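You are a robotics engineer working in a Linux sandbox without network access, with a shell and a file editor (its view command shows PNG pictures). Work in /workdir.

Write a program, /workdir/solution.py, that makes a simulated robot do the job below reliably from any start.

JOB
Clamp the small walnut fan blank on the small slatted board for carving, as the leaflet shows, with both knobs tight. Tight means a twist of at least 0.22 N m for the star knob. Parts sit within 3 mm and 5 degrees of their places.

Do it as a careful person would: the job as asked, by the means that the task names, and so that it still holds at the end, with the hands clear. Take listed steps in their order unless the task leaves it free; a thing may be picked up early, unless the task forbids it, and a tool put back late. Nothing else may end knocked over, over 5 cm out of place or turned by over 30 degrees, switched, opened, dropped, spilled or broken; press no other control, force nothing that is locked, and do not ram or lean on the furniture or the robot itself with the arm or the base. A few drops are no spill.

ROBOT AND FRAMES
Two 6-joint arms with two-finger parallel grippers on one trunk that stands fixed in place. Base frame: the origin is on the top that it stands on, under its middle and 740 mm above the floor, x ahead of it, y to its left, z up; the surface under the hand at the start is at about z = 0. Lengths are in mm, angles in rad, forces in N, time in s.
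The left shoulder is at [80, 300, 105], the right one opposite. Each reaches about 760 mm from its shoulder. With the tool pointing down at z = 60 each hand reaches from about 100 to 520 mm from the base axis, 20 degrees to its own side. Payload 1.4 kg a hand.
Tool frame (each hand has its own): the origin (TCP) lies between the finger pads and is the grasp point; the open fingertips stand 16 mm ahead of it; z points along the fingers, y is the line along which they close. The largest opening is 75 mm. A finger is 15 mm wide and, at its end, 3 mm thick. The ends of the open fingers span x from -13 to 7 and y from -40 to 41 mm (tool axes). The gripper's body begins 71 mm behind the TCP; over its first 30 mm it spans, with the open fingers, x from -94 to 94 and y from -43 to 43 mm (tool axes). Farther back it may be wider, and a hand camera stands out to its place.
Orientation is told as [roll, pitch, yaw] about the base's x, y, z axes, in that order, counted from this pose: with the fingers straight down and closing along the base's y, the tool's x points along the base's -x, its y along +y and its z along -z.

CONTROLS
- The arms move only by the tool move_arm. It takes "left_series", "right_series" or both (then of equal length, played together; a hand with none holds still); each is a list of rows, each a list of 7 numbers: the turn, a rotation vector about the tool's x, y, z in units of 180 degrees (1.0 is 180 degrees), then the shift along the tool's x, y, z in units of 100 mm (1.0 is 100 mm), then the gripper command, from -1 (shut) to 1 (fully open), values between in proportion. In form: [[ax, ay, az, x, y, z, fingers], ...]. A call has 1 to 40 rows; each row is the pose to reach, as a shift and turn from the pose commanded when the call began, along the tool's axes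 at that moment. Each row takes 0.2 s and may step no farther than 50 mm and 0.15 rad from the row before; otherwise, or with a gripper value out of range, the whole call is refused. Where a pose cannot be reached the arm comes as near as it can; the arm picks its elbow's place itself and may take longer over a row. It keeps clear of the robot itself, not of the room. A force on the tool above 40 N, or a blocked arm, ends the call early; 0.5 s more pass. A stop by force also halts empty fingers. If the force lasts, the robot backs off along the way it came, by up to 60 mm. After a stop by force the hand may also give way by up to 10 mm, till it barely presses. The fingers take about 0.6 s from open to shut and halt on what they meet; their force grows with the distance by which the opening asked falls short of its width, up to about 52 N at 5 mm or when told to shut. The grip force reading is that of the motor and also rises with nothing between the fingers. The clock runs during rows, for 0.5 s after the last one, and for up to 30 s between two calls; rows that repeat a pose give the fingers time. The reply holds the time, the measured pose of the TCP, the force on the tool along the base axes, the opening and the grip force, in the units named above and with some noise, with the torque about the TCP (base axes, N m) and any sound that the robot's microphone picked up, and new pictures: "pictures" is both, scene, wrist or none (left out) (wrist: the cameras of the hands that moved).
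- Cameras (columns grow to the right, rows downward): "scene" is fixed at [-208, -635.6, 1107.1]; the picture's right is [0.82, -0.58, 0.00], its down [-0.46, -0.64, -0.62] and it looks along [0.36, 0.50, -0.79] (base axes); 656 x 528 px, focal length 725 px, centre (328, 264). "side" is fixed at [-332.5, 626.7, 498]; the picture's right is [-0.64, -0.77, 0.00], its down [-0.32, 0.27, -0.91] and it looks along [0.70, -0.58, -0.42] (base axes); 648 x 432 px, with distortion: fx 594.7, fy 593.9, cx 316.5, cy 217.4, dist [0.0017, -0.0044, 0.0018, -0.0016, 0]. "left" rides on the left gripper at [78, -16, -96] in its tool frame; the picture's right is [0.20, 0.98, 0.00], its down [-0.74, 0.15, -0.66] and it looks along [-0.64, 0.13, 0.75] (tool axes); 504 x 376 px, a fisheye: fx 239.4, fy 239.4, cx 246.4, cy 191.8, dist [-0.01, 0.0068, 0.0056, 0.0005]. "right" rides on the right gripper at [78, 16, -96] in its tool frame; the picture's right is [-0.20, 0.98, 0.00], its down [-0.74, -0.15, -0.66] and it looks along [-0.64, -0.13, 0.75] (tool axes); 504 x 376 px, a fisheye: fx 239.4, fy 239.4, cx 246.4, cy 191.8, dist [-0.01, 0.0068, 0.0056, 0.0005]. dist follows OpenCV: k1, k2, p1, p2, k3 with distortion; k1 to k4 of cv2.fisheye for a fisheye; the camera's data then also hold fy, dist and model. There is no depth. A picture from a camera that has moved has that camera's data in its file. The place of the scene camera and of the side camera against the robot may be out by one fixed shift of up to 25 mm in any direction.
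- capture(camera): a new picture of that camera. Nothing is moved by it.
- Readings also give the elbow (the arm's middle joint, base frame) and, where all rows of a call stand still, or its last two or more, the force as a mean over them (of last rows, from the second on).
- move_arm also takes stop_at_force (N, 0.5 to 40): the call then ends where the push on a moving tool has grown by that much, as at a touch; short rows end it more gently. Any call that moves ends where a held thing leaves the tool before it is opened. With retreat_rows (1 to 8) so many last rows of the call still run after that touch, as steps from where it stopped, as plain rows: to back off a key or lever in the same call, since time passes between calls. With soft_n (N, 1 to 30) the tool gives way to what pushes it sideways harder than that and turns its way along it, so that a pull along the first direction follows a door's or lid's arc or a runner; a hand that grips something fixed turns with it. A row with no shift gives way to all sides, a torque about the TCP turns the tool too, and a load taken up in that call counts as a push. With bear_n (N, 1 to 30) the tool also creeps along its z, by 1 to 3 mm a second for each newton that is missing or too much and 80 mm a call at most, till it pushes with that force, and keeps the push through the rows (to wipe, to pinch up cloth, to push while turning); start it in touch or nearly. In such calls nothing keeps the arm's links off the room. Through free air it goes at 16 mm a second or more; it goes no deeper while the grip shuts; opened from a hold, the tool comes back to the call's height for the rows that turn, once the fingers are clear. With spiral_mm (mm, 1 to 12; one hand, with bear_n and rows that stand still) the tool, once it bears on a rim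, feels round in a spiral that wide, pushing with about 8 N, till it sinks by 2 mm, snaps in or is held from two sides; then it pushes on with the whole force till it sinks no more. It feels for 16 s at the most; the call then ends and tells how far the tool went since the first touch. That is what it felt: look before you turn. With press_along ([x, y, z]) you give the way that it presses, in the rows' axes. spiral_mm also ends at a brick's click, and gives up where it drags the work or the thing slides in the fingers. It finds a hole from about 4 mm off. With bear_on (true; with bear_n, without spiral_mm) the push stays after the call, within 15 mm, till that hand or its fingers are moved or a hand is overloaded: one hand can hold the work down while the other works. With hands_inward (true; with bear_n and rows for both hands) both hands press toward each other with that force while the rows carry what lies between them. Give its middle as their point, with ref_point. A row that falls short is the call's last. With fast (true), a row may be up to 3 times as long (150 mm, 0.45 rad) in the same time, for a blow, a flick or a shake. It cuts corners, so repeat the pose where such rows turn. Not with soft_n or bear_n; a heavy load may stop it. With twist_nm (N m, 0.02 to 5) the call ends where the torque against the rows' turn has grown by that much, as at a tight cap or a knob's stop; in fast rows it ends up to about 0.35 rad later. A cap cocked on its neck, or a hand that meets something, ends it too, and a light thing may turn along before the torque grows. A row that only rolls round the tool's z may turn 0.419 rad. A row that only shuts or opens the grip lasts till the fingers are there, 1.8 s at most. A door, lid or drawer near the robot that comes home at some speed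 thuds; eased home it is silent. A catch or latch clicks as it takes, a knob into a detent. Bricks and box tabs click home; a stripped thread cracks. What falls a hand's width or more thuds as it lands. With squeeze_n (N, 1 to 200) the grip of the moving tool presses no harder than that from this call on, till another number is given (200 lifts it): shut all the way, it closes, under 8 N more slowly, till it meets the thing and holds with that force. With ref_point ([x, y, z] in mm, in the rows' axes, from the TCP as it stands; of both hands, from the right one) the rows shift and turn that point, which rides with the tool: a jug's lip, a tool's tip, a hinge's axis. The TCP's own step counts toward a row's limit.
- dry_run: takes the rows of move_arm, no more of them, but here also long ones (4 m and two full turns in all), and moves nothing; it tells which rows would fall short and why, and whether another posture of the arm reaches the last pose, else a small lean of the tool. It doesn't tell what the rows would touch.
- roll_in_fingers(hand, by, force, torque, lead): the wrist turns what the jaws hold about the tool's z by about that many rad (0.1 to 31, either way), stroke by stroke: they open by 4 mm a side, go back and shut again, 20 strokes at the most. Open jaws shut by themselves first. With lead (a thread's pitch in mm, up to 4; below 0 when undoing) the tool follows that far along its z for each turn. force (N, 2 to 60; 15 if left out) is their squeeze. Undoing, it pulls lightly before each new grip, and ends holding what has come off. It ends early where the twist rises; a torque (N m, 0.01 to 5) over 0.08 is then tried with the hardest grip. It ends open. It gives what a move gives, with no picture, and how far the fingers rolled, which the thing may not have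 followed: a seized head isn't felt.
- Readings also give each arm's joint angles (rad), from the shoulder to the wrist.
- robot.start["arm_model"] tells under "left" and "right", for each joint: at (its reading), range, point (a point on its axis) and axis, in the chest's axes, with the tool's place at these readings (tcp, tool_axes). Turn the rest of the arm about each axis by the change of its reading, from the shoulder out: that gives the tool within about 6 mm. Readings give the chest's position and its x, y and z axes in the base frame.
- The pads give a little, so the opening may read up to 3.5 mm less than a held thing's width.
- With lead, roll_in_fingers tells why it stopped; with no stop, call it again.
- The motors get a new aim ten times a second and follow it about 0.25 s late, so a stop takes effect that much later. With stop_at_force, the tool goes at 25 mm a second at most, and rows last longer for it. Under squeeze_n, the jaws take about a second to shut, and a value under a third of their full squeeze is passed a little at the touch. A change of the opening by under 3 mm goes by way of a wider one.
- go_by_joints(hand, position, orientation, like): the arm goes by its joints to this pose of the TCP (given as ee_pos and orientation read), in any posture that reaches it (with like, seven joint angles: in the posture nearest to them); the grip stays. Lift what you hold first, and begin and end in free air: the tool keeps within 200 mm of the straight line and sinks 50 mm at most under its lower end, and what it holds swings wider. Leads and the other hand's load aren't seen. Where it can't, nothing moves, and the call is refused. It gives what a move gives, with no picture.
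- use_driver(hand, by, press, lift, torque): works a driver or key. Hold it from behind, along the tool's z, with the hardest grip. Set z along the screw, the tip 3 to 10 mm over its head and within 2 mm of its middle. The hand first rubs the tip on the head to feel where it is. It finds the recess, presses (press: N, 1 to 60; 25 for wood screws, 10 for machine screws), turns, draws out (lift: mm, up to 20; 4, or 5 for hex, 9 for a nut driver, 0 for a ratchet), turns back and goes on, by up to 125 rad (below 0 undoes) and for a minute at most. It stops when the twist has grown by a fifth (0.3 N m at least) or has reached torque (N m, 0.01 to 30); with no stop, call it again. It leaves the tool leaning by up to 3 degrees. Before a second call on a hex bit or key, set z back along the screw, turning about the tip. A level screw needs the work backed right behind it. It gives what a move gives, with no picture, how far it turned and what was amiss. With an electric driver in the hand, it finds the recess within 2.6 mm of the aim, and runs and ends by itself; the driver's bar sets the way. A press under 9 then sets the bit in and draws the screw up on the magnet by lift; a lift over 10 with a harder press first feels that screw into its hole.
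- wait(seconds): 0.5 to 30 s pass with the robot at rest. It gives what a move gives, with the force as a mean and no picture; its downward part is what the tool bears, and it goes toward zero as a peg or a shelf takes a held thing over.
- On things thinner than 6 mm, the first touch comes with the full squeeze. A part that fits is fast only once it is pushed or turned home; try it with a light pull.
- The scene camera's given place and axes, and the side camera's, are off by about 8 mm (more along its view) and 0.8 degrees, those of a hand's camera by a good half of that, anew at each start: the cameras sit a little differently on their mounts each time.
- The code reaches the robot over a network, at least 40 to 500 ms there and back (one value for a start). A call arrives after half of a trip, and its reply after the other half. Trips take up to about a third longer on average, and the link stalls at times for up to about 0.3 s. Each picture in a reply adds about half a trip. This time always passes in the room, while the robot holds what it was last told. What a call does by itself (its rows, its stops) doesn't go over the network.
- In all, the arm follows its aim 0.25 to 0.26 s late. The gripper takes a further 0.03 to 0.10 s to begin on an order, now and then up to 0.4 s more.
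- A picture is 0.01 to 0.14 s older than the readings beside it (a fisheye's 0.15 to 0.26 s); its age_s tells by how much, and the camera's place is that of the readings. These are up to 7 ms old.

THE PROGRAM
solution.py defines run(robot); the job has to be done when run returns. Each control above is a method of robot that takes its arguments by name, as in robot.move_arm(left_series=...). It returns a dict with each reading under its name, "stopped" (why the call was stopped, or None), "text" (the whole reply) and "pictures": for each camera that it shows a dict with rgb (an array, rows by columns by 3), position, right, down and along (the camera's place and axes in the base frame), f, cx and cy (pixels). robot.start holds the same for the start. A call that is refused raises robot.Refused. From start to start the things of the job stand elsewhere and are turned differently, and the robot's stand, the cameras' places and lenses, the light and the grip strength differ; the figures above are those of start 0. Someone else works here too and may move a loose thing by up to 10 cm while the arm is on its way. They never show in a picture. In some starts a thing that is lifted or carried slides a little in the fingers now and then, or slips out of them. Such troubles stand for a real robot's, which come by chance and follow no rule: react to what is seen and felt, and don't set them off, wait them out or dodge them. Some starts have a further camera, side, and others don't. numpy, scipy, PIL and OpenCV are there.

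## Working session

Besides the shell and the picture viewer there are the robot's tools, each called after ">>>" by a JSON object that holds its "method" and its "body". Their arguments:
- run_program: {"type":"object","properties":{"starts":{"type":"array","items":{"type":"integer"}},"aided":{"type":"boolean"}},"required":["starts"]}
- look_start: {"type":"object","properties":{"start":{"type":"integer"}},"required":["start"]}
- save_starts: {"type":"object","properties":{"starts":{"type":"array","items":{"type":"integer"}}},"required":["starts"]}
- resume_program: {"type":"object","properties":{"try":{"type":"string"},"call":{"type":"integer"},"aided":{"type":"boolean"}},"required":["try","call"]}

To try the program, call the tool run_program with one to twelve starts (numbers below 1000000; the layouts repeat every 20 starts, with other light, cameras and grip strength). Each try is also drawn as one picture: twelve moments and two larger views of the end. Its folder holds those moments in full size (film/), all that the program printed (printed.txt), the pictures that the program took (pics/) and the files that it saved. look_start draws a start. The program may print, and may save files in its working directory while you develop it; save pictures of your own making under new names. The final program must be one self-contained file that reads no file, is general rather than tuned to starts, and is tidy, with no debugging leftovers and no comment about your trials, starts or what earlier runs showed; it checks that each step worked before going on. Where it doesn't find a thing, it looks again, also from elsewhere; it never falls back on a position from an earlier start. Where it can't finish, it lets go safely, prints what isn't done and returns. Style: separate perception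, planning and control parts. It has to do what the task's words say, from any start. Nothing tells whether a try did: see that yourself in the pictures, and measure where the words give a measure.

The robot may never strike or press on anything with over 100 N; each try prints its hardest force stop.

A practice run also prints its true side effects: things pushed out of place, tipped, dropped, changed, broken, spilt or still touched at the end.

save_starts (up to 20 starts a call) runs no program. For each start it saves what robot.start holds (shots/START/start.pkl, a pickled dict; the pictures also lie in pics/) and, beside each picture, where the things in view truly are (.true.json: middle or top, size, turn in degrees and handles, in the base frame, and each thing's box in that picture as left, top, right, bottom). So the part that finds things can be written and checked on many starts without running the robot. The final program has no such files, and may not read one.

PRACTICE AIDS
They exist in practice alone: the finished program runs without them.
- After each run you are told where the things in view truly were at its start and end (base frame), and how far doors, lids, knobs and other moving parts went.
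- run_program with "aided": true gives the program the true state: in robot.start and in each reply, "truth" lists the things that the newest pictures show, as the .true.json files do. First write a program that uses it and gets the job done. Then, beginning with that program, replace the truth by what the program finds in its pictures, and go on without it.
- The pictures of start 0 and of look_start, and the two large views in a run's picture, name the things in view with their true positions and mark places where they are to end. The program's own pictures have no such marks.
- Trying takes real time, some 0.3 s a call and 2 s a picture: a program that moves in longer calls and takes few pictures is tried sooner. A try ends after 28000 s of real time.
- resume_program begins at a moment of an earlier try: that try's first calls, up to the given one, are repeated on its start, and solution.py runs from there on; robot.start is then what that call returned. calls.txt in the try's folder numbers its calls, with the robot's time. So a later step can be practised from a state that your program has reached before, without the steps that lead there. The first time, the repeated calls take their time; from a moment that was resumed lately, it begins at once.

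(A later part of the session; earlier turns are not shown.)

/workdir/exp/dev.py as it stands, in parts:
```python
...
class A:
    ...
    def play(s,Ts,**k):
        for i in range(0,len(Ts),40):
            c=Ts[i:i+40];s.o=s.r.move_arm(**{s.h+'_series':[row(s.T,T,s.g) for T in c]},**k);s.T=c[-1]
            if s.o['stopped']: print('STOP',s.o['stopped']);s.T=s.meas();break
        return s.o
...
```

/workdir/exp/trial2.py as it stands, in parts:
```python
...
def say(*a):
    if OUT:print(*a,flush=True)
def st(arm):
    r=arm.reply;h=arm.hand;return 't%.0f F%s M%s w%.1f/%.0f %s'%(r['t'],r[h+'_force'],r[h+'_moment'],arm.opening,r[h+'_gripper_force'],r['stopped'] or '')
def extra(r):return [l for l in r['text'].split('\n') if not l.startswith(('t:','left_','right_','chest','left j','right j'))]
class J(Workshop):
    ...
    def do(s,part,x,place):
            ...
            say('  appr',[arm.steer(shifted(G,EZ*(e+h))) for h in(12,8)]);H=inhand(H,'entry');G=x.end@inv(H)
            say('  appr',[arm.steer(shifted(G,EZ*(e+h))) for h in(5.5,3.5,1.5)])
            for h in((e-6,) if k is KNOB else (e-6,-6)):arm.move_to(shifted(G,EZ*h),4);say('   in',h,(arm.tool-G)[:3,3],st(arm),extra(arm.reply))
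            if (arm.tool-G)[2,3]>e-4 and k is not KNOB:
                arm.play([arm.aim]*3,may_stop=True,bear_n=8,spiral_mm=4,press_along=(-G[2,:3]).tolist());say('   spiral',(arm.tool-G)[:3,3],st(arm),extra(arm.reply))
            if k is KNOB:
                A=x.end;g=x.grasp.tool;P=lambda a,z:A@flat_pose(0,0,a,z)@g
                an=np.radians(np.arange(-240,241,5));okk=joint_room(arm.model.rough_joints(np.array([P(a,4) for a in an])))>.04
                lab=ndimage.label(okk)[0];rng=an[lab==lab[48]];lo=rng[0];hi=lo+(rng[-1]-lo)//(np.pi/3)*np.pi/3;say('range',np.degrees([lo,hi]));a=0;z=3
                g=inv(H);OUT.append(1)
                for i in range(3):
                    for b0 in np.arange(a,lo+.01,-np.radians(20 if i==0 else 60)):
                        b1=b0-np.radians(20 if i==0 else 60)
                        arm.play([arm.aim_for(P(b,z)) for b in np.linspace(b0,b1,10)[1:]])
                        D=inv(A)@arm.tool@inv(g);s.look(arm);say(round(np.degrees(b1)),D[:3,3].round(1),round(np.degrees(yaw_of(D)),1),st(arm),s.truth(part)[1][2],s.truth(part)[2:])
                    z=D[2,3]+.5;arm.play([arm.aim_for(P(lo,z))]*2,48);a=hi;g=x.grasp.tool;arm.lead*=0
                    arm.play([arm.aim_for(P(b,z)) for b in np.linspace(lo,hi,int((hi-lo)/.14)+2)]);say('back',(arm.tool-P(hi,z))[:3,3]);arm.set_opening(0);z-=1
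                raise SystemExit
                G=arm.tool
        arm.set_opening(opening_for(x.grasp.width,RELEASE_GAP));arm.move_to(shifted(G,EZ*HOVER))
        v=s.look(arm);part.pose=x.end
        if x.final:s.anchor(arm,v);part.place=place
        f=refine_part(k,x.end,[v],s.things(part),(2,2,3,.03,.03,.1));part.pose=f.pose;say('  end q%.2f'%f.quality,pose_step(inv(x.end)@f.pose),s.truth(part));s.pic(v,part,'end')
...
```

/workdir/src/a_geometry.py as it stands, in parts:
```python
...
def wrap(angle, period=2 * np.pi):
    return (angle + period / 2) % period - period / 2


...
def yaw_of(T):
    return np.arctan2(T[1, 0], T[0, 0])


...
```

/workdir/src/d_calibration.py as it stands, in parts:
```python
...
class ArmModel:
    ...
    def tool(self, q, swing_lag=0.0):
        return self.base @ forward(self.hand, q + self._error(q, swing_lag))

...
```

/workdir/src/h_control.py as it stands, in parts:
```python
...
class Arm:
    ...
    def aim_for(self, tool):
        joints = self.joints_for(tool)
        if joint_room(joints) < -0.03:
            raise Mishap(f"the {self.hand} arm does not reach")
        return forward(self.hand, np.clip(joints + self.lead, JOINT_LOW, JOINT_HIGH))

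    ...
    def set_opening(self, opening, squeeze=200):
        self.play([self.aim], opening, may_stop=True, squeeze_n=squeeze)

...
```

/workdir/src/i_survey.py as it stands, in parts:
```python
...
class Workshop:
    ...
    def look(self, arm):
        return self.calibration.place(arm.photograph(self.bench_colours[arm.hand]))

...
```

```bash
cd /workdir && cat src/e_finding.py
```

```text
from d_calibration import *

# =============================================================================
# Perception: finding the things on the bench
# =============================================================================

BENCH_LOW, BENCH_HIGH = np.array([-60.0, -760.0]), np.array([720.0, 760.0])


def bench_grid(cell):
    return np.stack(np.meshgrid(*map(np.arange, BENCH_LOW, BENCH_HIGH, (cell, cell)), indexing="ij"), -1)


ROBOT_STANDS = Shape().add_solids(prism(circle(55, 12, (-5, 0)), 0, 400),
                                  *[box(20, 100, y - 105, y + 105, 0, 25) for y in (-300, 300)],
                                  *[prism(circle(50, 12, ARM_BASE[hand][:2]), 0, 110) for hand in HANDS])


class Terrain:
    """A height map of all that stands on the bench."""

    CELL = 2.0
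    GRID = bench_grid(CELL)

    def __init__(self, things=(), heights=0.0):
        self.heights = np.full(self.GRID.shape[:2], heights, np.float32)
        self._widened = {}
        for shape, pose in things:
            for solid in shape.solids:
                self._add(solid, pose)

    def _cells(self, points):
        cells = np.rint((points[..., :2] - BENCH_LOW) / self.CELL).astype(int)
        return np.clip(cells[..., 0], 0, len(self.GRID) - 1), np.clip(cells[..., 1], 0, self.GRID.shape[1] - 1)

    def _add(self, solid, pose):
        area = tuple(slice(cells.min(), cells.max() + 1) for cells in self._cells(apply(pose, solid.vertices)))
        planes = solid.planes @ inv(pose)
        slope = np.where(np.abs(planes[:, 2]) < 1e-6, 1e-6, planes[:, 2])
        levels = -(self.GRID[area] @ planes[:, :2].T + planes[:, 3]) / slope
        top, bottom = levels[..., slope > 0].min(-1), levels[..., slope < 0].max(-1)
        self.heights[area] = np.maximum(self.heights[area], np.where(top >= bottom, top, 0))

    def height(self, points, margin=0):
        """The greatest height within a sideways margin of each point."""
        if margin not in self._widened:
            span = np.arange(-int(margin / self.CELL), int(margin / self.CELL) + 1) * self.CELL
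            disc = np.hypot(span, span[:, None]) <= margin + self.CELL / 4
            self._widened[margin] = cv2.dilate(self.heights, disc.astype(np.uint8))
        return self._widened[margin][self._cells(np.asarray(points))]

    def headroom(self, poses, points, margins):
        """For each margin and pose, the least height of the points above what is beneath them."""
        placed = np.float32(points) @ np.float32(poses[:, :3, :3]).transpose(0, 2, 1) + np.float32(poses[:, None, :3, 3])
        return np.array([(placed[..., 2] - self.height(placed, margin)).min(1) for margin in margins])


def plan_view(views, materials, z, cell):
    """A map of one level, from -1 to 1 by whether it shows the material, and 0 where unseen."""
    grid = bench_grid(cell)
    points = np.dstack([grid, np.full(grid.shape[:2], z)])
    total, weights = np.zeros((2, *grid.shape[:2]))
    for view in views:
        steepness = unit(view.eye - points)[..., 2] ** 4
        both = sample(np.dstack([2 * view.material(*materials) - view.free, view.free]), view.project(points))
        total += steepness * both[..., 0]
        weights += steepness * both[..., 1]
    return (total / (weights + 0.05)).astype(np.float32)


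def find_flat(views, materials, z, covers, reach, cell=5.0):
    """The level pose at which a patch of a material fits best, and a score of up to 1.

    covers tells for points in the patch's own frame whether they belong to it.
    """
    plan = plan_view(views, materials, z, cell)
    span = np.arange(-(reach // cell) - 4, reach // cell + 5) * cell
    offsets = np.stack(np.meshgrid(span, span, indexing="ij"), -1)
    best = -1.0, None
    for yaw in np.radians(np.arange(0, 360, 4)):
        inside = covers(*np.moveaxis(offsets @ rot(EZ * yaw)[:2, :2], -1, 0)).astype(np.float32)
        pattern = 2 * inside - cv2.dilate(inside, cv2.getStructuringElement(cv2.MORPH_ELLIPSE, (9, 9)))
        scores = cv2.filter2D(plan, -1, pattern / np.abs(pattern).sum(), borderType=cv2.BORDER_CONSTANT)
        if scores.max() > best[0]:
            best = scores.max(), flat_pose(*BENCH_LOW + cell * np.array(np.unravel_index(scores.argmax(), plan.shape)), yaw)
    return best[::-1]


def sees(view, point, distance):
    return np.linalg.norm(view.eye - point) < distance and sample(view.free, view.project(point)) > 0.9


def find_board(calibration, views):
    """Finds the board in views of arms that are not yet calibrated, and calibrates them on it."""
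    rough, _ = find_flat(views, ["board"], BOARD_TOP, lambda x, y: (abs(x) < 160) & (abs(y) < 90), 185)
    useful = [view for view in views if np.linalg.norm(view.eye - rough[:3, 3]) < 400
              and visible_trace(view, BOARD, rough)[1] > 0.5]
    options = [[s for view in useful if (s := sight_board(view, align_board(view, guess), (12, 0.04)))]
               for guess in (rough, rough @ flat_pose(0, 0, np.pi))]
    sightings = max(options, key=lambda option: sum(s.support for s in option))
    if not sightings:
        return False
    clearest = max(sightings, key=lambda s: s.support)
    board = clearest.view.pose @ clearest.board
    calibration.eras[-1] = *board[:2, 3], yaw_of(board)
    calibration.sightings = sightings
    calibration.solve((100, 50, 20, 10, 5, 5))
    calibration.sightings = [s for view in useful
                             if (s := sight_board(calibration.place(view), calibration.board, (5, 0.02)))]
    calibration.solve((20, 10, 5))
    return True


def best_views(views, point, count, distance=520):
    """Views that show a point: the nearest first, then others from unlike directions."""
    left, chosen = [view for view in views if sees(view, point, distance)], []
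    while left and len(chosen) < count:
        chosen.append(max(left, key=lambda view: min([angle_between(view.eye - point, other.eye - point)
                                                      for other in chosen] + [0.6])
                          * sample(view.free, view.project(point) + circle(22, 8)).mean() ** 2
                          / np.linalg.norm(view.eye - point) ** 2))
        left.remove(chosen[-1])
    return chosen


def find_leaflet(views, others):
    rough, score = find_flat(views, ["paper"], 0, lambda x, y: (abs(x) < 215) & (y > 0) & (y < 60), 225)
    if score < 0.3:
        return []
    if rough[:3, 1] @ rough[:3, 3] < 0:
        rough = rough @ flat_pose(0, 60, np.pi)
    fit = fit_shape(LEAFLET, rough, [view for view in views if np.linalg.norm(view.eye - rough[:3, 3]) < 500], near(rough, [20, 20, 0.1, 0.005, 0.001, 0.05]),
                    (12, 8, 5, 3, 2), others)
    return [(LEAFLET, fit.pose)]


def find_trays(views):
    patches = ((["felt", "walnut"], lambda x, y: (abs(x) < 107) & (abs(y) < 97) & ((abs(x) > 85) | (abs(y + 71) > 17))),
               (["felt", "purple"], lambda x, y: (abs(x) < 92) & (abs(y) < 67)))
    trays = []
    for shape, (materials, covers) in zip(TRAYS, patches):
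        rough, score = find_flat(views, materials, TRAY_TOP, covers, shape.radius)
        if score > 0.3 and (seeing := best_views(views, rough[:3, 3], 4)):
            fits = [fit_shape(shape, pose, seeing, near(pose, [8, 8, 0.1, 0.001, 0.001, 0.05]), (8, 5, 3, 2))
                    for pose in (rough, rough @ flat_pose(0, 0, np.pi))]
            trays.append((shape, max(fits, key=lambda fit: fit.quality).pose))
    return trays


def find_cloth(views, screens, cell=10.0):
    """A height map of the cloths: as high as the views leave room for."""
    cloths = [name for name in MATERIALS if "cloth" in name]
    footprint = ndimage.binary_opening(ndimage.binary_fill_holes(plan_view(views, cloths, 5, cell) > 0), np.ones((4, 4)))
    levels = np.arange(10, 161, 10.0)
    points = np.vstack([at_height(bench_grid(cell)[footprint], z) for z in levels])
    clear = np.zeros(len(points))
    for view in views:
        cloth = cv2.dilate(cv2.morphologyEx(view.material(*cloths), cv2.MORPH_CLOSE, np.ones((9, 9))), None)
        other = cv2.blur(view.material("wood", "felt", "board", "paper", "walnut") * (cloth < 0.5), (5, 5))
        through = sample(other, view.project(points)) > 0.6
        for shape, pose in screens:
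            through &= ~shape.hides(apply(inv(pose), view.eye), apply(inv(pose), points), 10)
        clear += through
    heights = np.zeros(footprint.shape, np.float32)
    heights[footprint] = (levels[:, None] * (clear.reshape(len(levels), -1) < 1)).max(0).clip(10)
    return cv2.resize(heights, Terrain.GRID.shape[1::-1], interpolation=cv2.INTER_NEAREST)


def roundness_map(views, z, radius, cell):
    """A map of one level by how clearly a wooden ball of that radius is outlined there."""
    grid = bench_grid(cell)
    points = np.dstack([grid, np.full(grid.shape[:2], z)])
    total, weights = np.zeros((2, *grid.shape[:2]))
    for view in views:
        ranges = np.linalg.norm(view.eye - points, axis=-1)
        close = ranges < 420
        centres, sizes = view.project(points[close]), view.focal[0] * radius / ranges[close, None]
        outline, seen = 0, 0
        for spoke, doubled in zip(circle(1, 12), circle(1, 6)):
            response = np.dstack([cv2.dilate(view.grain @ np.float32(doubled), np.ones((5, 5))), view.free])
            ends = sample(response, np.array([centres + sizes * spoke, centres - sizes * spoke]))
            outline, seen = outline + np.sqrt(ends[..., 0].clip(0).prod(0)) / 6, seen + ends[..., 1].prod(0) / 6
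        wood = sample(cv2.blur(view.material("wood"), (11, 11)), centres)
        weight = seen ** 4 * (200 / ranges[close]) ** 2
        total[close] += weight * outline * wood ** 2
        weights[close] += weight
    return (total / (weights + 0.1)).astype(np.float32)


def likely_points(kind, views, ground, cell=4.0):
    """Points where the middle of such a part may be, the likeliest first."""
    grid, found = bench_grid(cell), []
    for z in (16, 30, 44):
        if kind is DOG:
            evidence = roundness_map(views, z, 13.5, cell) * (ground.height(grid, 6) < z - 8)
        else:
            evidence = cv2.GaussianBlur(plan_view(views, [kind.material], z, cell).clip(0), (0, 0), kind.shape.radius / 3 / cell)
        peaks = (evidence == cv2.dilate(evidence, np.ones((7, 7)))) & (evidence > 0.07)
        found += [(value, np.r_[point, z]) for value, point in zip(evidence[peaks], grid[peaks])]
    points = []
    for _, point in sorted(found, key=lambda pair: -pair[0]):
        if all(np.linalg.norm((point - other)[:2]) > 22 for other in points):
            points.append(point)
    return points


def match_shifts(view, cues, shape, pose, shifts):
    """How well the shape's outline matches the view after each shift; cues are its grain and material."""
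    line = trace(view, shape, pose)
    line = line[line.outline | (line.edges[:, 15] == PAINTED)]
    line = line[::len(line.pixels) // 40 + 1]
    middle = apply(pose, shape.centre)
    pixels = line.pixels + (view.project(middle + shifts) - view.project(middle))[:, None]
    x, y = line.normals.T
    on, inside = sample(cues, pixels), sample(cues, pixels - 2.5 * line.normals)
    return (np.sqrt((on[..., 0] * (x * x - y * y) + on[..., 1] * 2 * x * y).clip(0)) * inside[..., 2]).mean(1)


def refine_part(kind, pose, views, others, spread=(4, 4, 3, 0.08, 0.08, 0.2), reaches=(5, 4, 3, 2, 2)):
    middle = frame(None, apply(pose, kind.shape.centre))
    return fit_shape(kind.shape, pose, views, near(pose, spread, middle), reaches, others)


def identify(kind, point, views, ground, others):
    """The best fit of a part near a point, out of all the ways in which it may lie there."""
    views = best_views(views, point, 4)
    if not views:
        return None
    around = np.vstack([circle(radius, 8, point[:2]) for radius in (4, 0.7 * kind.shape.radius)])
    levels = np.unique((ground.height(around) / 3).round() * 3)
    if kind is DOG and levels.max() > DOG_PEG:
        levels = np.r_[levels, levels.max() - DOG_PEG]
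    span = np.arange(-15, 15.1, 2.5)
    shifts = np.array(list(itertools.product(span, span, levels)))
    cues = [np.dstack([cv2.GaussianBlur(view.grain, (0, 0), 1.0), view.material(kind.material)]) for view in views[:3]]
    guesses = []
    for down in {*kind.downs, (0, 0, -1)}:
        ranked = []
        for pose in frame(None, [*point[:2], 0]) @ kind.headings(down, 24):
            scores = sum(match_shifts(view, cue, kind.shape, pose, shifts) for view, cue in zip(views, cues))
            ranked.append((scores.max(), shifted(pose, shifts[scores.argmax()])))
        guesses += sorted(ranked, key=lambda pair: -pair[0])[:3]
    guesses.sort(key=lambda pair: -pair[0])
    return max((refine_part(kind, pose, views, others) for score, pose in guesses[:6] if score >= 0.75 * guesses[0][0]),
               key=lambda fit: fit.quality)


def find_fan(views, ground, others):
    rough, score = max((find_flat(views, ["walnut"], z + FAN_HEIGHT, lambda x, y: (y > 0) & (abs(np.hypot(x, y) - 72) < 28), 100)
                        for z in (0, BOARD_TOP)), key=lambda pair: pair[1])
    views = best_views(views, apply(rough, FAN.shape.centre), 4)
    if score < 0.15 or not views:
        return None
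    levels = np.unique((ground.height(apply(rough, FAN.shape.vertices)) / 3).round() * 3)
    return max((refine_part(FAN, shifted(rough, EZ * z), views, others, (8, 8, 5, 0.05, 0.05, 0.1), (12, 8, 5, 3, 2, 2))
                for z in levels), key=lambda fit: fit.quality)


def convincing(kind, fit):
    return fit is not None and fit.support > 20 and fit.quality > (0.47 if kind is DOG else 0.58)


def supported(kind, pose, ground):
    """Whether the part rests on what is beneath it, neither floating nor sunk into it."""
    points = kind.shape.edges[:, :3]
    if kind is DOG and pose[2, 2] > 0.98 and ground.height(circle(13, 8, pose[:2, 3])).min() > DOG_PEG:
        return pose[2, 3] - ground.height(pose[:3, 3]) > -DOG_PEG - 4
    gaps = apply(pose, points)[:, 2] - ground.height(apply(pose, points))
    return np.percentile(gaps, 10) > -4 and ground.headroom(pose[None], points, (4,))[0, 0] < 6


def find_parts(kind, views, ground, others, count, centre=None, within=np.inf):
    """The poses of up to count parts of a kind, besides the known others."""
    if kind is FAN:
        fit = find_fan(views, ground, others)
        return [fit.pose] if convincing(kind, fit) else []
    found = []
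    taken = [pose for shape, pose in others if shape is kind.shape]

    def vacant(point):
        return all(kind.shape.distance(apply(inv(pose), point)) > 8 for pose in taken + found)

    points = [p for p in likely_points(kind, views, ground) if centre is None or np.linalg.norm((p - centre)[:2]) < within]
    for point in itertools.islice(filter(vacant, points), count + 4):
        fit = identify(kind, point, views, ground, others)
        if convincing(kind, fit) and supported(kind, fit.pose, ground) and vacant(apply(fit.pose, kind.shape.centre)):
            found.append(fit.pose)
        if len(found) == count:
            break
    return found
```

```bash
cd /workdir && cat src/f_routes.py src/g_grasps.py exp/fake.py exp/vis.py exp/prep.py t5.py mont.py; cat runs/009_start17/printed.txt | tail -50
```

```text
from e_finding import *

# =============================================================================
# Planning: free room, routes through it and places to look from
# =============================================================================

@cache
def gripper_points(hand, opening):
    camera = Solid(box(-14, 14, -16, 16, -25, 5))
    blades, roots = ([finger_pieces(side, opening)[k] for side in (1, -1) for k in ks] for ks in ((0,), (1, 2)))
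    return np.vstack([Solid(piece).skin(5) for piece in blades] + [Solid(piece).skin(12) for piece in roots]
                     + [Solid(piece).skin(22) for piece in palm_pieces()] + [apply(CAMERA_MOUNT[hand], camera.skin(12))])


def joint_room(q):
    """How far joint angles are from their limits and from a stretched elbow; negative if unreachable."""
    room = np.minimum(q - JOINT_LOW - [0, 0, 0.4, 0, 0, 0], JOINT_HIGH - q).min(-1)
    return np.nan_to_num(room, nan=-1.0)


def eased(count):
    """Fractions of a move, one a row, that start and end gently."""
    speeds = np.minimum(np.minimum(np.arange(1, count + 1), np.arange(count, 0, -1)), 3)
    return np.cumsum(speeds) / speeds.sum()


def plan_route(arm, start, goal, terrain, points):
    """Joint angles from start to goal, with the arm raised on the way as far as needed; else None."""
    ends = np.array([start, goal])
    for lift in np.arange(0, 1.3, 0.1):
        raised = ends - [0, 1, 0, 0, 0, 0] * np.minimum(lift, ends[:, 1:2] + 0.9).clip(0)
        raised[:, 2] -= (lift - (ends - raised)[:, 1]) * 0.7
        corners = np.array([start, *raised, goal])
        lengths = np.r_[0, np.cumsum(np.linalg.norm(np.diff(corners, axis=0), axis=1) + 1e-6)]
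        marks = np.linspace(0, lengths[-1], int(lengths[-1] / 0.04) + 2)
        route = np.array([np.interp(marks, lengths, angles) for angles in corners.T]).T
        tools = np.array([arm.tool(q) for q in route])
        close, wide = terrain.headroom(tools, points, (4, 24))
        travelled = np.minimum(marks, marks[::-1])
        if np.all(close > np.minimum(min(close[0], close[-1]) - 2 + 100 * travelled, 20)) and np.all(wide[travelled > 0.3] > 15):
            return route
    return None


def hand_attitudes(tilts, turns=24, leans=8):
    """Tool rotations at every heading, upright and leaning each way."""
    axes = at_height(circle(1, leans), 0)
    tips = [np.eye(3)] + [rot(axis * tilt) for axis in axes for tilt in tilts]
    return np.array([rot(EZ * yaw) @ tip @ TOOL_DOWN for yaw in np.arange(turns) * 2 * np.pi / turns for tip in tips])


def plan_viewpoints(arm, terrain, target, distances, count, known=()):
    """Joint angles from which the hand's camera sees a target, as unlike the known ones as may be."""
    turns = hand_attitudes((0.25, 0.5, 0.75))
    sight = unit(arm.mount[:3, 2] + 0.8 * EZ)
    tools = np.array([frame(R, target - R @ (arm.mount[:3, 3] + distance * sight)) for R in turns for distance in distances])
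    joints = arm.rough_joints(tools)
    good = (joint_room(joints) > 0.05) & (tools[:, 2, :3] @ sight < -0.65)
    tools, joints = tools[good], joints[good]
    good = terrain.headroom(tools, gripper_points(arm.hand, FULL_OPENING), (24,))[0] > 20
    tools, joints = tools[good], joints[good]
    remoteness = np.linalg.norm(tools[:, :3] @ arm.mount[:, 3] - target, axis=1) / min(distances)
    chosen = []
    while len(joints) and len(chosen) < count:
        novelty = np.min([np.linalg.norm((joints - q) * [2, 2, 2, 1, 1, 0.5], axis=1) for q in [*known, *chosen]]
                         or [-tools[:, 2, :3] @ sight], axis=0)
        chosen.append(joints[np.argmax(novelty / remoteness ** 2)])
    return chosen
from f_routes import *

# =============================================================================
# Planning: how to hold a part, and where to set it down for another hold
# =============================================================================

HOVER = 36.0
REGRASP_COST = 4.0
PICK_GAPS, RELEASE_GAP = (22.0, 11.0), 11.0


@dataclass
class Grasp:
    """The tool's pose in a part's frame; fitting tells whether the part can be fitted so."""
    tool: np.ndarray
    width: float
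    cost: float
    fitting: bool


def pinches(kind, point, across, width, cost, fitting_lean, depths=(4, 9, 12), leans=range(-180, 180, 10), back=0):
    """Grasps that close on a point along one line, leaning (degrees) about that line."""
    straight = -EZ if abs(across[2]) < 0.5 else EY
    for sign, lean, depth in itertools.product((1, -1), leans, depths):
        y = sign * np.asarray(across, float)
        z = rot(y * np.radians(lean)) @ straight
        R = np.c_[np.cross(y, z), y, z]
        tool = frame(R, point - R @ [-back, 0, depth])
        if kind.shape.distance(apply(tool, gripper_points("left", width + 5))).min() > 1:
            yield Grasp(tool, width, cost + 0.25 * max(depth - 9, 0) + 0.03 * depth, abs(lean) <= fitting_lean)


@cache
def grasps_of(kind):
    if kind is DOG:
        families = [pinches(kind, EZ * z, EY, 24, cost, 70) for z, cost in ((28, 0), (32, 0.5))]
        families.append(pinches(kind, EZ * 7, EY, 13.5, 0.5, -1, (9, 12)))
    elif kind is CLAMP:
        middle = CLAMP_HEIGHT - CLAMP_BAR / 2
        families = [pinches(kind, (x, 0, middle), EY, 22, abs(x) / 30, 60) for x in (-27, -13, 0, 15, 34)]
        families += [pinches(kind, (x, 0, middle), EZ, 12, 0.5, -1, (4, 9)) for x in (15, 34)]
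    elif kind is KNOB:
        star = EZ * (KNOB_HUB + KNOB_HEIGHT) / 2
        families = [pinches(kind, star, EY, 32, 0, 30), pinches(kind, star, EX, 36.6, 1, -1),
                    pinches(kind, EZ * 5, EX, 18.2, 1, -1, (12,))]
    else:
        radii = at_height(circle(1, 36)[1:18], 0)
        families = [pinches(kind, r * (FAN_INNER + FAN_OUTER) / 2 + EZ * FAN_HEIGHT / 2, r, 58, 2 * r[0] ** 2, 40,
                            (10,), range(-40, 41, 10), 5) for r in radii]
    return list(itertools.chain(*families))


def opening_for(grasp_width, gap):
    return min(grasp_width + gap, FULL_OPENING)


def rate_tools(arm, terrain, tools, openings):
    """The cost of coming straight down to each tool pose; infinite where that cannot be done."""
    shape, openings = tools.shape[:-2], np.broadcast_to(openings, tools.shape[:-2]).ravel()
    tools = tools.reshape(-1, 4, 4)
    costs = np.full(len(tools), np.inf, np.float32)
    index = np.flatnonzero((tools[:, 2, 2] < -0.3) & (np.abs(tools[:, 2, 1]) < 0.55))
    room = np.minimum(*(joint_room(arm.rough_joints(frame(None, EZ * z) @ tools[index])) for z in (0, HOVER)))
    index, room = index[room > 0.02], room[room > 0.02]
    costs[index] = 0.03 / room + 1.5 * (1 + tools[index, 2, 2]) + 3 * np.abs(tools[index, 2, 1])
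    for opening in np.unique(openings):
        points, same = gripper_points(arm.hand, opening), index[openings[index] == opening]
        low = (tools[same, 2, :3] @ points[ConvexHull(points).vertices].T).min(1, initial=np.inf) + tools[same, 2, 3] < 1.5
        costs[same[low]] = np.inf
        for chunk in np.array_split(same[~low], len(same) // 500 + 1):
            tight, snug, wide = terrain.headroom(tools[chunk], points, (2, 6, 12))
            costs[chunk] += np.where(tight < 1.5, np.inf, 1 / tight.clip(1) + 1.2 * (snug < 1) + 0.4 * (wide < 1))
    return costs.reshape(shape)


def rate_grasps(arm, terrain, kind, poses, gap):
    """Costs by pose of the part, grasp and spin."""
    grasps = grasps_of(kind)
    holds = kind.spins @ np.array([grasp.tool for grasp in grasps])[:, None]
    openings = np.array([[opening_for(grasp.width, gap)] for grasp in grasps])
    return np.concatenate([rate_tools(arm, terrain, some[:, None, None] @ holds, openings)
                           for some in np.array_split(np.asarray(poses), len(poses) // 10 + 1)])


def free_spots(terrain, kind):
    """A few points of the bare bench, well spread, with room round them for a part and the hand."""
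    grid = Terrain.GRID[::5, ::5].reshape(-1, 2)
    room = (cv2.distanceTransform((terrain.heights < 1).astype(np.uint8), cv2.DIST_L2, 5) * Terrain.CELL)[::5, ::5].ravel()
    reach = np.array([np.linalg.norm(grid - ARM_BASE[hand][:2], axis=1) for hand in HANDS])
    usable = (room > kind.shape.radius + 10) & (grid[:, 0] > 90) & (np.abs(grid[:, 1]) < 400) & (abs(reach.min(0) - 290) < 130)
    merit = np.where(usable, room.clip(0, 80) - 0.12 * reach.max(0), -np.inf)
    spots = []
    while len(spots) < 6 and np.isfinite(merit.max()):
        spots.append(grid[merit.argmax()])
        merit[np.linalg.norm(grid - spots[-1], axis=1) < 70] = -np.inf
    return spots


@dataclass
class Transfer:
    """One pick and place. start and end are poses of the part, spun to suit the grasp."""
    hand: str
    grasp: Grasp
    opening: float
    start: np.ndarray
    end: np.ndarray
    final: bool
    cost: float


class TransferPlanner:
    """Finds the cheapest chain of picks and places that brings a part to its goal."""

    def __init__(self, arms, terrain, kind, goal):
        self.arms, self.terrain, self.kind, self.grasps = arms, terrain, kind, grasps_of(kind)
        self.holding = np.array([grasp.cost for grasp in self.grasps])
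        self.poses = [goal]
        self.costs = self._rate(self.poses, RELEASE_GAP) + [[0 if grasp.fitting else np.inf] for grasp in self.grasps]
        self.onward = np.zeros(1)

    def _rate(self, poses, gap):
        return np.stack([rate_grasps(self.arms[hand], self.terrain, self.kind, poses, gap) for hand in HANDS], 1)

    def _add_stopovers(self):
        kind = self.kind
        stopovers = [frame(None, [*spot, 1.0]) @ pair for spot in free_spots(self.terrain, kind)
                     for put, rest in (*zip(kind.downs, kind.downs), *kind.settlings)
                     for pair in zip(kind.headings(put, 12), itertools.cycle(kind.headings(rest, 12)))]
        if not stopovers:
            return
        poses, index = np.unique(np.concatenate(stopovers), axis=0, return_inverse=True)
        costs, (put, rest) = self._rate(poses, PICK_GAPS[0]), index.reshape(-1, 2).T
        self.poses += list(poses[put])
        self.costs = np.concatenate([self.costs, costs[put]])
        placing, picking = self.costs.min(3), costs.min(3)[rest]
        self.onward = np.r_[0, np.full(len(put), np.inf)]
        for _ in range(4):
            held = (placing + self.onward[:, None, None]).min(0) + self.holding
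            self.onward[1:] = REGRASP_COST + (picking + held).min((1, 2))

    def _best(self, pose, picking):
        placing = self.costs + self.onward[:, None, None, None]
        totals = picking.min((0, 3)) + self.holding + placing.min((0, 3))
        hand, grasp = np.unravel_index(totals.argmin(), totals.shape)
        (gap, first), (end, last) = (divmod(costs[:, hand, grasp].argmin(), self.kind.folds) for costs in (picking, placing))
        return Transfer(HANDS[hand], self.grasps[grasp], opening_for(self.grasps[grasp].width, PICK_GAPS[gap]),
                        pose @ self.kind.spins[first], self.poses[end] @ self.kind.spins[last], end == 0, totals.min())

    def first_transfer(self, pose):
        picking = np.concatenate([self._rate([pose], gap) + k for k, gap in enumerate(PICK_GAPS)])
        if self._best(pose, picking).cost > REGRASP_COST + 1.5 and len(self.poses) == 1:
            self._add_stopovers()
        return self._best(pose, picking)
import sys;sys.path[:0]=['/workdir/src','/workdir/exp']
from prep import *
from i_survey import *
import json
KINDS={'pine bench dog':DOG,'hold-down clamp':CLAMP,'star knob':KNOB,'small walnut fan blank':FAN}
def truthlist(s):
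    import glob;out={}
    for f in glob.glob(f'/workdir/shots/{s}/pics/*.true.json'):
        d=json.load(open(f));d=d if isinstance(d,list) else d['things']
        for t in d:out[t['name'],tuple(t['centre'])]=t
    return list(out.values())
def truthworld(tr):
    fix=[(ROBOT_STANDS,np.eye(4))];parts=[]
    for t in tr:
        n=t['name']
        if 'yaw' not in t:continue
        P=flat_pose(*t['centre'][:2],np.radians(t['yaw']))
        if 'slatted' in n:B=P;fix.append((BOARD,P))
        if n=='blank board':fix.append((TRAYS[0],P))
        if n=='clamp board':fix.append((TRAYS[1],P))
        if 'leaflet' in n:fix.append((LEAFLET,P@flat_pose(0,-94,0)))
        if n in KINDS:
            k=KINDS[n];c=truthposes(t,k.shape);parts.append([k,c[2] if k is not DOG and 50<t['tilt']<100 else c[0]])
    return B,fix,parts
import sys,pickle;sys.path[:0]=['/workdir/src','/workdir']
from c_vision import *
from mont import mont
np.set_printoptions(precision=2,suppress=True,linewidth=170)
def overlay(view,items,z=3,half=None,centre=None,gamma=.75):
    im=cv2.resize((255*(view.picture['rgb']/255)**gamma).astype(np.uint8),None,fx=z,fy=z,interpolation=cv2.INTER_CUBIC)
    for shape,pose in items:
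        t=trace(view,shape,pose)
        for p,o in zip(t.pixels,t.outline):
            if abs(p).max()<2000:cv2.circle(im,tuple((((p+.5)*z-.5)*16).astype(int)),10 if z>=2 else 4,(255,0,0) if o else (0,255,0),-1,cv2.LINE_8,4)
    if half:
        c=view.project(apply(items[0][1],items[0][0].centre)) if centre is None else np.array(centre)
        c=np.clip(c,half,[504-half,376-half]);x,y=(c*z).astype(int);h=int(half*z);im=im[y-h:y+h,x-h:x+h]
    return np.ascontiguousarray(im)
def logviews(path):
    L=pickle.load(open(path+'/log.pkl','rb'));out=[];last={};lag={h:0 for h in HANDS}
    for i,(n,k,o) in enumerate(L):
        if 'left_ee_pos' in o:
            m=o
            for h in HANDS:
                s=-SIDE[h]*o[h+'_joint angles'][0]
                if h in last: lag[h]=np.clip(lag[h]+(s-last[h])/.004,-1,1)
                last[h]=s
        if n=='capture' and k['camera'] in HANDS:
            h=k['camera'];v=View(h,o['pictures'][h],m[h+'_gripper_width'],None,lag[h]);v.truth=o.get('truth');v.i=i;v.m=m;out.append(v)
    for h in HANDS:
        P=[v.picture for v in out if v.hand==h][:7]
        if P:b=bench_colour(P)
        for v in out:
            if v.hand==h:v.bench=b
    return L[0][2],out
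import sys,time,os;sys.path.insert(0,'/workdir/exp')
from vis import *
from e_finding import *
from dev import qof
def prep4(s):
    st,V=logviews(f'/workdir/runs/004_start{s}');f=f'/workdir/v/cal4_{s}.pkl'
    C=Calibration({h:qof(h,st[h+'_joint angles']) for h in HANDS});S=[v for h in HANDS for v in [v for v in V if v.hand==h][:7]]
    if not os.path.exists(f):
        for h in HANDS:C.measure_mount([v for v in S if v.hand==h])
        find_board(C,[C.place(v) for v in S])
        for v in V:
            if v not in S and visible_trace(C.place(v),BOARD,C.board)[1]>.3:
                g=sight_board(v,C.board,(4,.015))
                if g:C.sightings.append(g);C.solve((10,))
        C.solve();pickle.dump(([a.values for a in C.arms.values()],C.eras),open(f,'wb'))
    vals,C.eras=pickle.load(open(f,'rb'))
    for a,x in zip(C.arms.values(),vals):a.values=x
    for v in V:C.place(v)
    return st,V,S,C
KIND={'pine bench dog':'dog','hold-down clamp':'clamp','star knob':'knob','small walnut fan blank':'fan'}
def truthposes(t,shape):
    "candidate poses for a truth entry"
    out=[];y=np.radians(t['yaw']);a=np.radians(t['tilt'])
    for ax in ([EY] if a<.03 else [EY,-EY,EX,-EX]+[rot(EZ*k)@EX for k in np.radians([30,60,120,150,210,240,300,330])]):
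        R=rot(ax*a);R=rot(EZ*(y-np.arctan2(R[1,0],R[0,0])))@R
        out.append(frame(R,np.array(t['centre'])-R@shape.centre))
    return out
import sys;sys.path.insert(0,'exp')
from fake import *
ims=[]
def cmp(k,f,tr):
    c=apply(f.pose,k.shape.centre);t=min([t for t in tr if KINDS.get(t['name']) is k],key=lambda t:np.linalg.norm(t['centre']-c));d=np.linalg.norm(t['centre']-c)
    return 'q%.2f/%d '%(f.quality,f.support)+('d%.1f T%d/%d'%(d,np.degrees(np.arccos(f.pose[2,2])),t['tilt']) if d<20 else 'x%s'%c.round().astype(int))
for s in map(int,sys.argv[1:]):
    st,V,S,C=prep4(s);t=time.time();S=S+[v for h in HANDS for v in [v for v in V if v.hand==h][8:23:3]]
    fix=[(ROBOT_STANDS,np.eye(4)),(BOARD,C.board)];fix+=find_leaflet(S,fix[1:]);tr=find_trays(S);H=find_cloth(S,fix);fix+=tr;G=Terrain(fix)
    print(s,[(p[:2,3].round(),round(np.degrees(yaw_of(p)))) for _,p in tr],[(x['centre'][:2],x['yaw']) for x in st['truth'] if x['name'] in('blank board','clamp board')],[x['top_z'] for x in st['truth'] if 'top_z' in x],H.max(),round(time.time()-t,1))
    f=find_fan(S,G,[]);print('  fan',cmp(FAN,f,st['truth']),round(time.time()-t,1));P=[(FAN.shape,f.pose)]
    for k in(DOG,CLAMP,KNOB):
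        pts=likely_points(k,S,G);print('  ',k.name,len(pts),round(time.time()-t,1),end=': ')
        for p in pts[:len(k.places)+2]:
            f=identify(k,p,S,G,[]);print(f and cmp(k,f,st['truth']),end=' | ')
            if f and f.quality>.5:P.append((k.shape,f.pose))
        print(round(time.time()-t,1))
    ims.append(cv2.applyColorMap((Terrain(fix+P,H).heights*1.5).clip(0,255).astype(np.uint8)[::-1,::-1],cv2.COLORMAP_TURBO)[...,::-1].copy())
mont(ims,f'v/a{sys.argv[1]}.png',3,.7)
import sys
from PIL import Image, ImageDraw
def mont(files,out,cols=3,scale=1.0,labels=None):
    ims=[Image.open(f).convert('RGB') if isinstance(f,str) else Image.fromarray(f) for f in files]
    w=int(max(i.width for i in ims)*scale);h=int(max(i.height for i in ims)*scale)
    rows=(len(ims)+cols-1)//cols
    M=Image.new('RGB',(w*cols,h*rows))
    for k,i in enumerate(ims):
        if scale!=1: i=i.resize((int(i.width*scale),int(i.height*scale)),Image.LANCZOS)
        l=labels[k] if labels else (files[k][-22:] if isinstance(files[k],str) else str(k))
        ImageDraw.Draw(i).text((3,3),str(l),fill=(0,255,0))
        M.paste(i,((k%cols)*w,(k//cols)*h))
    M.save(out)
if __name__=='__main__':
    mont(sys.argv[4:],sys.argv[1],int(sys.argv[2]),float(sys.argv[3]))
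-20 [-0.5  0.5  6.7] -18.6 t375 F[-0.8, 0.1, 3.0] M[-0.31, -0.58, 0.05] w31.2/51  81.0 (11.0, 0)
-40 [-0.6  0.7  6.6] -38.5 t378 F[-1.5, 0.6, 3.1] M[-0.48, -0.8, 0.01] w31.2/51  81.0 (-9.0, 0)
-60 [0.  0.5 6. ] -59.3 t380 F[-2.3, 0.2, 3.0] M[-0.39, -0.62, 0.04] w31.2/51  81.0 (-30.0, 0)
back [ 1.03  0.23 -0.77]
120 [-1.6  1.9  5.7] 121.7 t392 F[-0.4, -0.8, 0.8] M[0.48, 0.5, 0.09] w31.2/51  80.0 (-89.0, 0)
60 [-0.2  1.8  5.4] 61.0 t394 F[-6.1, 1.2, -0.4] M[0.26, -0.23, 0.1] w31.2/51  80.0 (-149.0, 0)
0 [0.6 1.2 5.3] 1.1 t397 F[1.1, -3.0, 1.0] M[0.16, -0.59, 0.06] w31.2/51  80.0 (151.0, 0)
-60 [-0.7 -0.6  4.7] -58.8 t400 F[0.8, -0.3, -0.5] M[-0.32, -0.43, 0.08] w31.2/50  80.0 (91.0, 0)
back [ 0.37 -1.24 -0.4 ]
120 [-0.9  0.5  4.4] 121.2 t412 F[-4.2, 1.5, 1.1] M[0.08, -0.08, 0.07] w31.2/51  80.0 (31.0, 0)
60 [-0.6  0.9  4.5] 60.7 t415 F[0.3, -0.1, 0.0] M[0.06, -0.3, 0.04] w31.2/51  79.0 (-29.0, 0)
0 [-1.   0.9  4.2] 1.3 t417 F[-0.5, -2.0, 1.4] M[0.01, -0.62, 0.09] w31.2/51  79.0 (-89.0, 0)
-60 [-1.2  0.3  3.8] -59.0 t420 F[-0.6, -0.9, 1.6] M[-0.56, -0.57, 0.1] w31.2/51  79.0 (-149.0, 0)
back [-0.61 -1.12 -0.27]
```

View /workdir/start0/pics/000_scene.png

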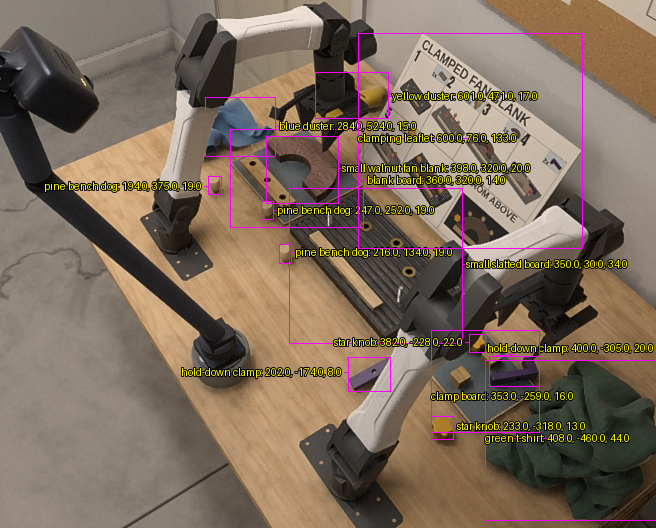

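```bash
cd /workdir && python3 - <<'E'
s=open('exp/trial2.py').read()
a=s.index("                for i in range(3):\n");b=s.index("                raise SystemExit\n")
new='''                def tr():
                    s.look(arm);return [(t['name'][:5],t['centre'],t['yaw'],t['tilt']) for t in s.rob.log[-1][2]['truth'] if t['name'] in('star knob','hold-down clamp') and np.linalg.norm(t['centre']-A[:3,3])<50 or 'slatted' in t['name']]
                tot=0
                for i in range(10):
                    stp=np.radians(60 if tot<np.radians(890) else 10)
                    for b0 in np.arange(a,lo+.01,-stp):
                        b1=b0-stp;tot+=stp
                        arm.play([arm.aim_for(P(b,z)) for b in np.linspace(b0,b1,int(stp/.14)+2)[1:]])
                        D=inv(A)@arm.tool@inv(g);lag=np.degrees(wrap(yaw_of(D)-b1))
                        print(round(np.degrees(tot)),round(lag,1),st(arm),file=open('all.txt','a'))
                        if lag>3:
                            say('TIGHT',round(np.degrees(tot)),round(np.degrees(b1)),D[:3,3],lag,st(arm),tr())
                            for k in range(10):
                                b1-=np.radians(2 if k<6 else 4);arm.play([arm.aim_for(P(b1,z))]*3);D=inv(A)@arm.tool@inv(g)
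                                say(round(np.degrees(b1)),round(np.degrees(yaw_of(D)),1),st(arm),[e for e in extra(arm.reply) if 'ound' in e],[x[2] for x in tr()])
                            raise SystemExit
                    print(round(np.degrees(tot)),D[:3,3].round(1),tr(),file=open('all.txt','a'))
                    z=D[2,3]+.5;arm.play([arm.aim_for(P(lo,z))]*2,48);a=hi;g=x.grasp.tool;arm.lead*=0
                    arm.play([arm.aim_for(P(b,z)) for b in np.linspace(lo,hi,int((hi-lo)/.14)+2)]);arm.set_opening(0);z-=1
'''
s=s[:a]+new+s[b:]
s=s.replace("lo=rng[0];hi=lo+","lo=rng[0]+np.radians(0);hi=lo+")
open('exp/trial2.py','w').write(s)
E
cat solution.py; mkdir -p exp/src007 && cp src/*.py exp/src007/
```

```text
import sys;sys.path.insert(0,'/workdir/exp')
from trial2 import run
```

>>> {"method": "resume_program", "body": {"try": "007_start17", "call": 218, "aided": true}}

```text
start 17: the program ran to its end; ended at 616 s after 174 calls; force stops 0; side effects: star knob is still touched; picture: runs/010_start17/film.png
truly, at the start (base frame, mm): small slatted board middle [350.0, 30.0, 34.0], turned -90.0 degrees; small walnut fan blank middle [398.0, 320.0, 20.0], turned -90.0 degrees; pine bench dog middle [206.0, 211.0, 19.0], turned -89.0 degrees; pine bench dog middle [220.0, 105.0, 19.0], turned 96.0 degrees; pine bench dog middle [208.0, 425.0, 19.0], turned -50.0 degrees; hold-down clamp middle [206.0, -323.0, 8.0], turned 36.0 degrees; hold-down clamp middle [291.0, -289.0, 26.0], turned 85.0 degrees; star knob middle [352.0, -165.0, 22.0], turned 98.0 degrees; star knob middle [299.0, -171.0, 22.0], turned 10.0 degrees; blank board middle [360.0, 320.0, 14.0], turned -90.0 degrees; clamp board middle [340.0, -255.0,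 16.0], turned -90.0 degrees; green t-shirt middle [408.0, -460.0, 44.0], its own corners (two of the hem, then the upper outer ends) [[400.0, -366.0, 3.0], [427.0, -470.0, 2.0], [279.0, -379.0, 12.0], [467.0, -391.0, 1.0]], the middle of its top edge [376.0, -570.0, 4.0], 12% lying open; blue duster middle [284.0, 524.0, 15.0], its own corners [[260.0, 517.0, 6.0], [215.0, 492.0, 1.0], [394.0, 495.0, 1.0], [390.0, 620.0, 1.0]], 35% lying open; yellow duster middle [601.0, 471.0, 17.0], its own corners [[516.0, 501.0, 1.0], [499.0, 463.0, 1.0], [676.0, 467.0, 1.0], [649.0, 538.0, 3.0]], 29% lying open; clamping leaflet middle [588.0, 9.0, 133.0], turned -91.0 degrees; folded green t-shirt middle [474.0, -384.0, -271.0], turned -89.0 degrees
truly, at the end (base frame, mm): small slatted board middle [350.0, 30.0, 34.0], turned -90.0 degrees; small walnut fan blank middle [348.0, 31.0, 38.0], turned -90.0 degrees; pine bench dog middle [409.0, 31.0, 28.0], turned 166.0 degrees; pine bench dog middle [386.0, 100.0, 28.0], turned 17.0 degrees; pine bench dog middle [385.0, -40.0, 28.0], turned 75.0 degrees; hold-down clamp middle [328.0, -77.0, 44.0], turned 90.0 degrees; hold-down clamp middle [328.0, 139.0, 44.0], turned -90.0 degrees; star knob middle [352.0, -165.0, 22.0], turned 98.0 degrees; star knob middle [328.0, 143.0, 74.0], turned 150.0 degrees; blank board middle [360.0, 320.0, 14.0], turned -90.0 degrees; green t-shirt middle [408.0, -460.0, 44.0], its own corners (two of the hem, then the upper outer ends) [[400.0, -366.0, 3.0], [427.0, -470.0, 2.0], [279.0, -379.0, 12.0], [467.0, -391.0, 1.0]], the middle of its top edge [376.0, -570.0, 4.0], 12% lying open; clamping leaflet middle [588.0, 9.0, 133.0], turned -91.0 degrees; clamp board middle [340.0, -255.0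, 16.0], turned -90.0 degrees; blue duster middle [284.0, 524.0, 15.0], its own corners [[260.0, 517.0, 6.0], [215.0, 492.0, 1.0], [394.0, 495.0, 1.0], [390.0, 620.0, 1.0]], 35% lying open; yellow duster middle [601.0, 471.0, 17.0], its own corners [[516.0, 501.0, 1.0], [499.0, 463.0, 1.0], [676.0, 467.0, 1.0], [649.0, 538.0, 3.0]], 29% lying open
TIGHT 2020 140 [-1.74  1.86 -0.1 ] 3.3923104345684654 t601 F[-3.1, -0.3, 0.2] M[0.32, -0.15, 0.44] w31.2/51  [('small', [350.0, 30.0, 34.0], -90.0, 0), ('hold-', [328.0, 139.0, 44.0], -90.0, 0), ('star ', [328.0, 143.0, 74.0], 173.0, 0)]
138 141.2 t603 F[0.5, 0.4, 1.4] M[0.0, -0.05, 0.37] w31.2/51  [] [-90.0, -90.0, 171.0]
136 140.1 t604 F[-1.6, -0.2, 0.4] M[0.26, 0.39, 0.39] w31.2/50  [] [-90.0, -90.0, 170.0]
134 137.6 t606 F[-2.2, 0.5, 0.2] M[0.13, 0.06, 0.41] w31.2/51  [] [-90.0, -90.0, 168.0]
132 136.1 t607 F[-1.0, 1.2, 0.1] M[0.18, 0.15, 0.47] w31.2/51  [] [-90.0, -90.0, 166.0]
130 134.4 t608 F[0.1, 0.0, -0.5] M[0.39, 0.47, 0.51] w31.2/51  [] [-90.0, -90.0, 165.0]
128 132.4 t610 F[0.5, -0.3, 0.5] M[0.06, 0.11, 0.53] w31.2/50  [] [-90.0, -90.0, 163.0]
124 129.0 t611 F[-2.0, 1.4, 0.9] M[-0.09, 0.06, 0.61] w31.2/51  [] [-90.0, -90.0, 160.0]
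120 125.4 t612 F[-2.0, 1.0, 0.1] M[0.05, 0.05, 0.68] w31.2/51  [] [-90.0, -90.0, 156.0]
116 121.8 t614 F[-1.9, 0.7, -0.2] M[-0.21, -0.08, 0.79] w31.2/51  [] [-90.0, -90.0, 153.0]
112 118.9 t615 F[-1.0, 0.8, 0.6] M[0.38, 0.2, 0.91] w31.2/51  [] [-90.0, -90.0, 150.0]
```

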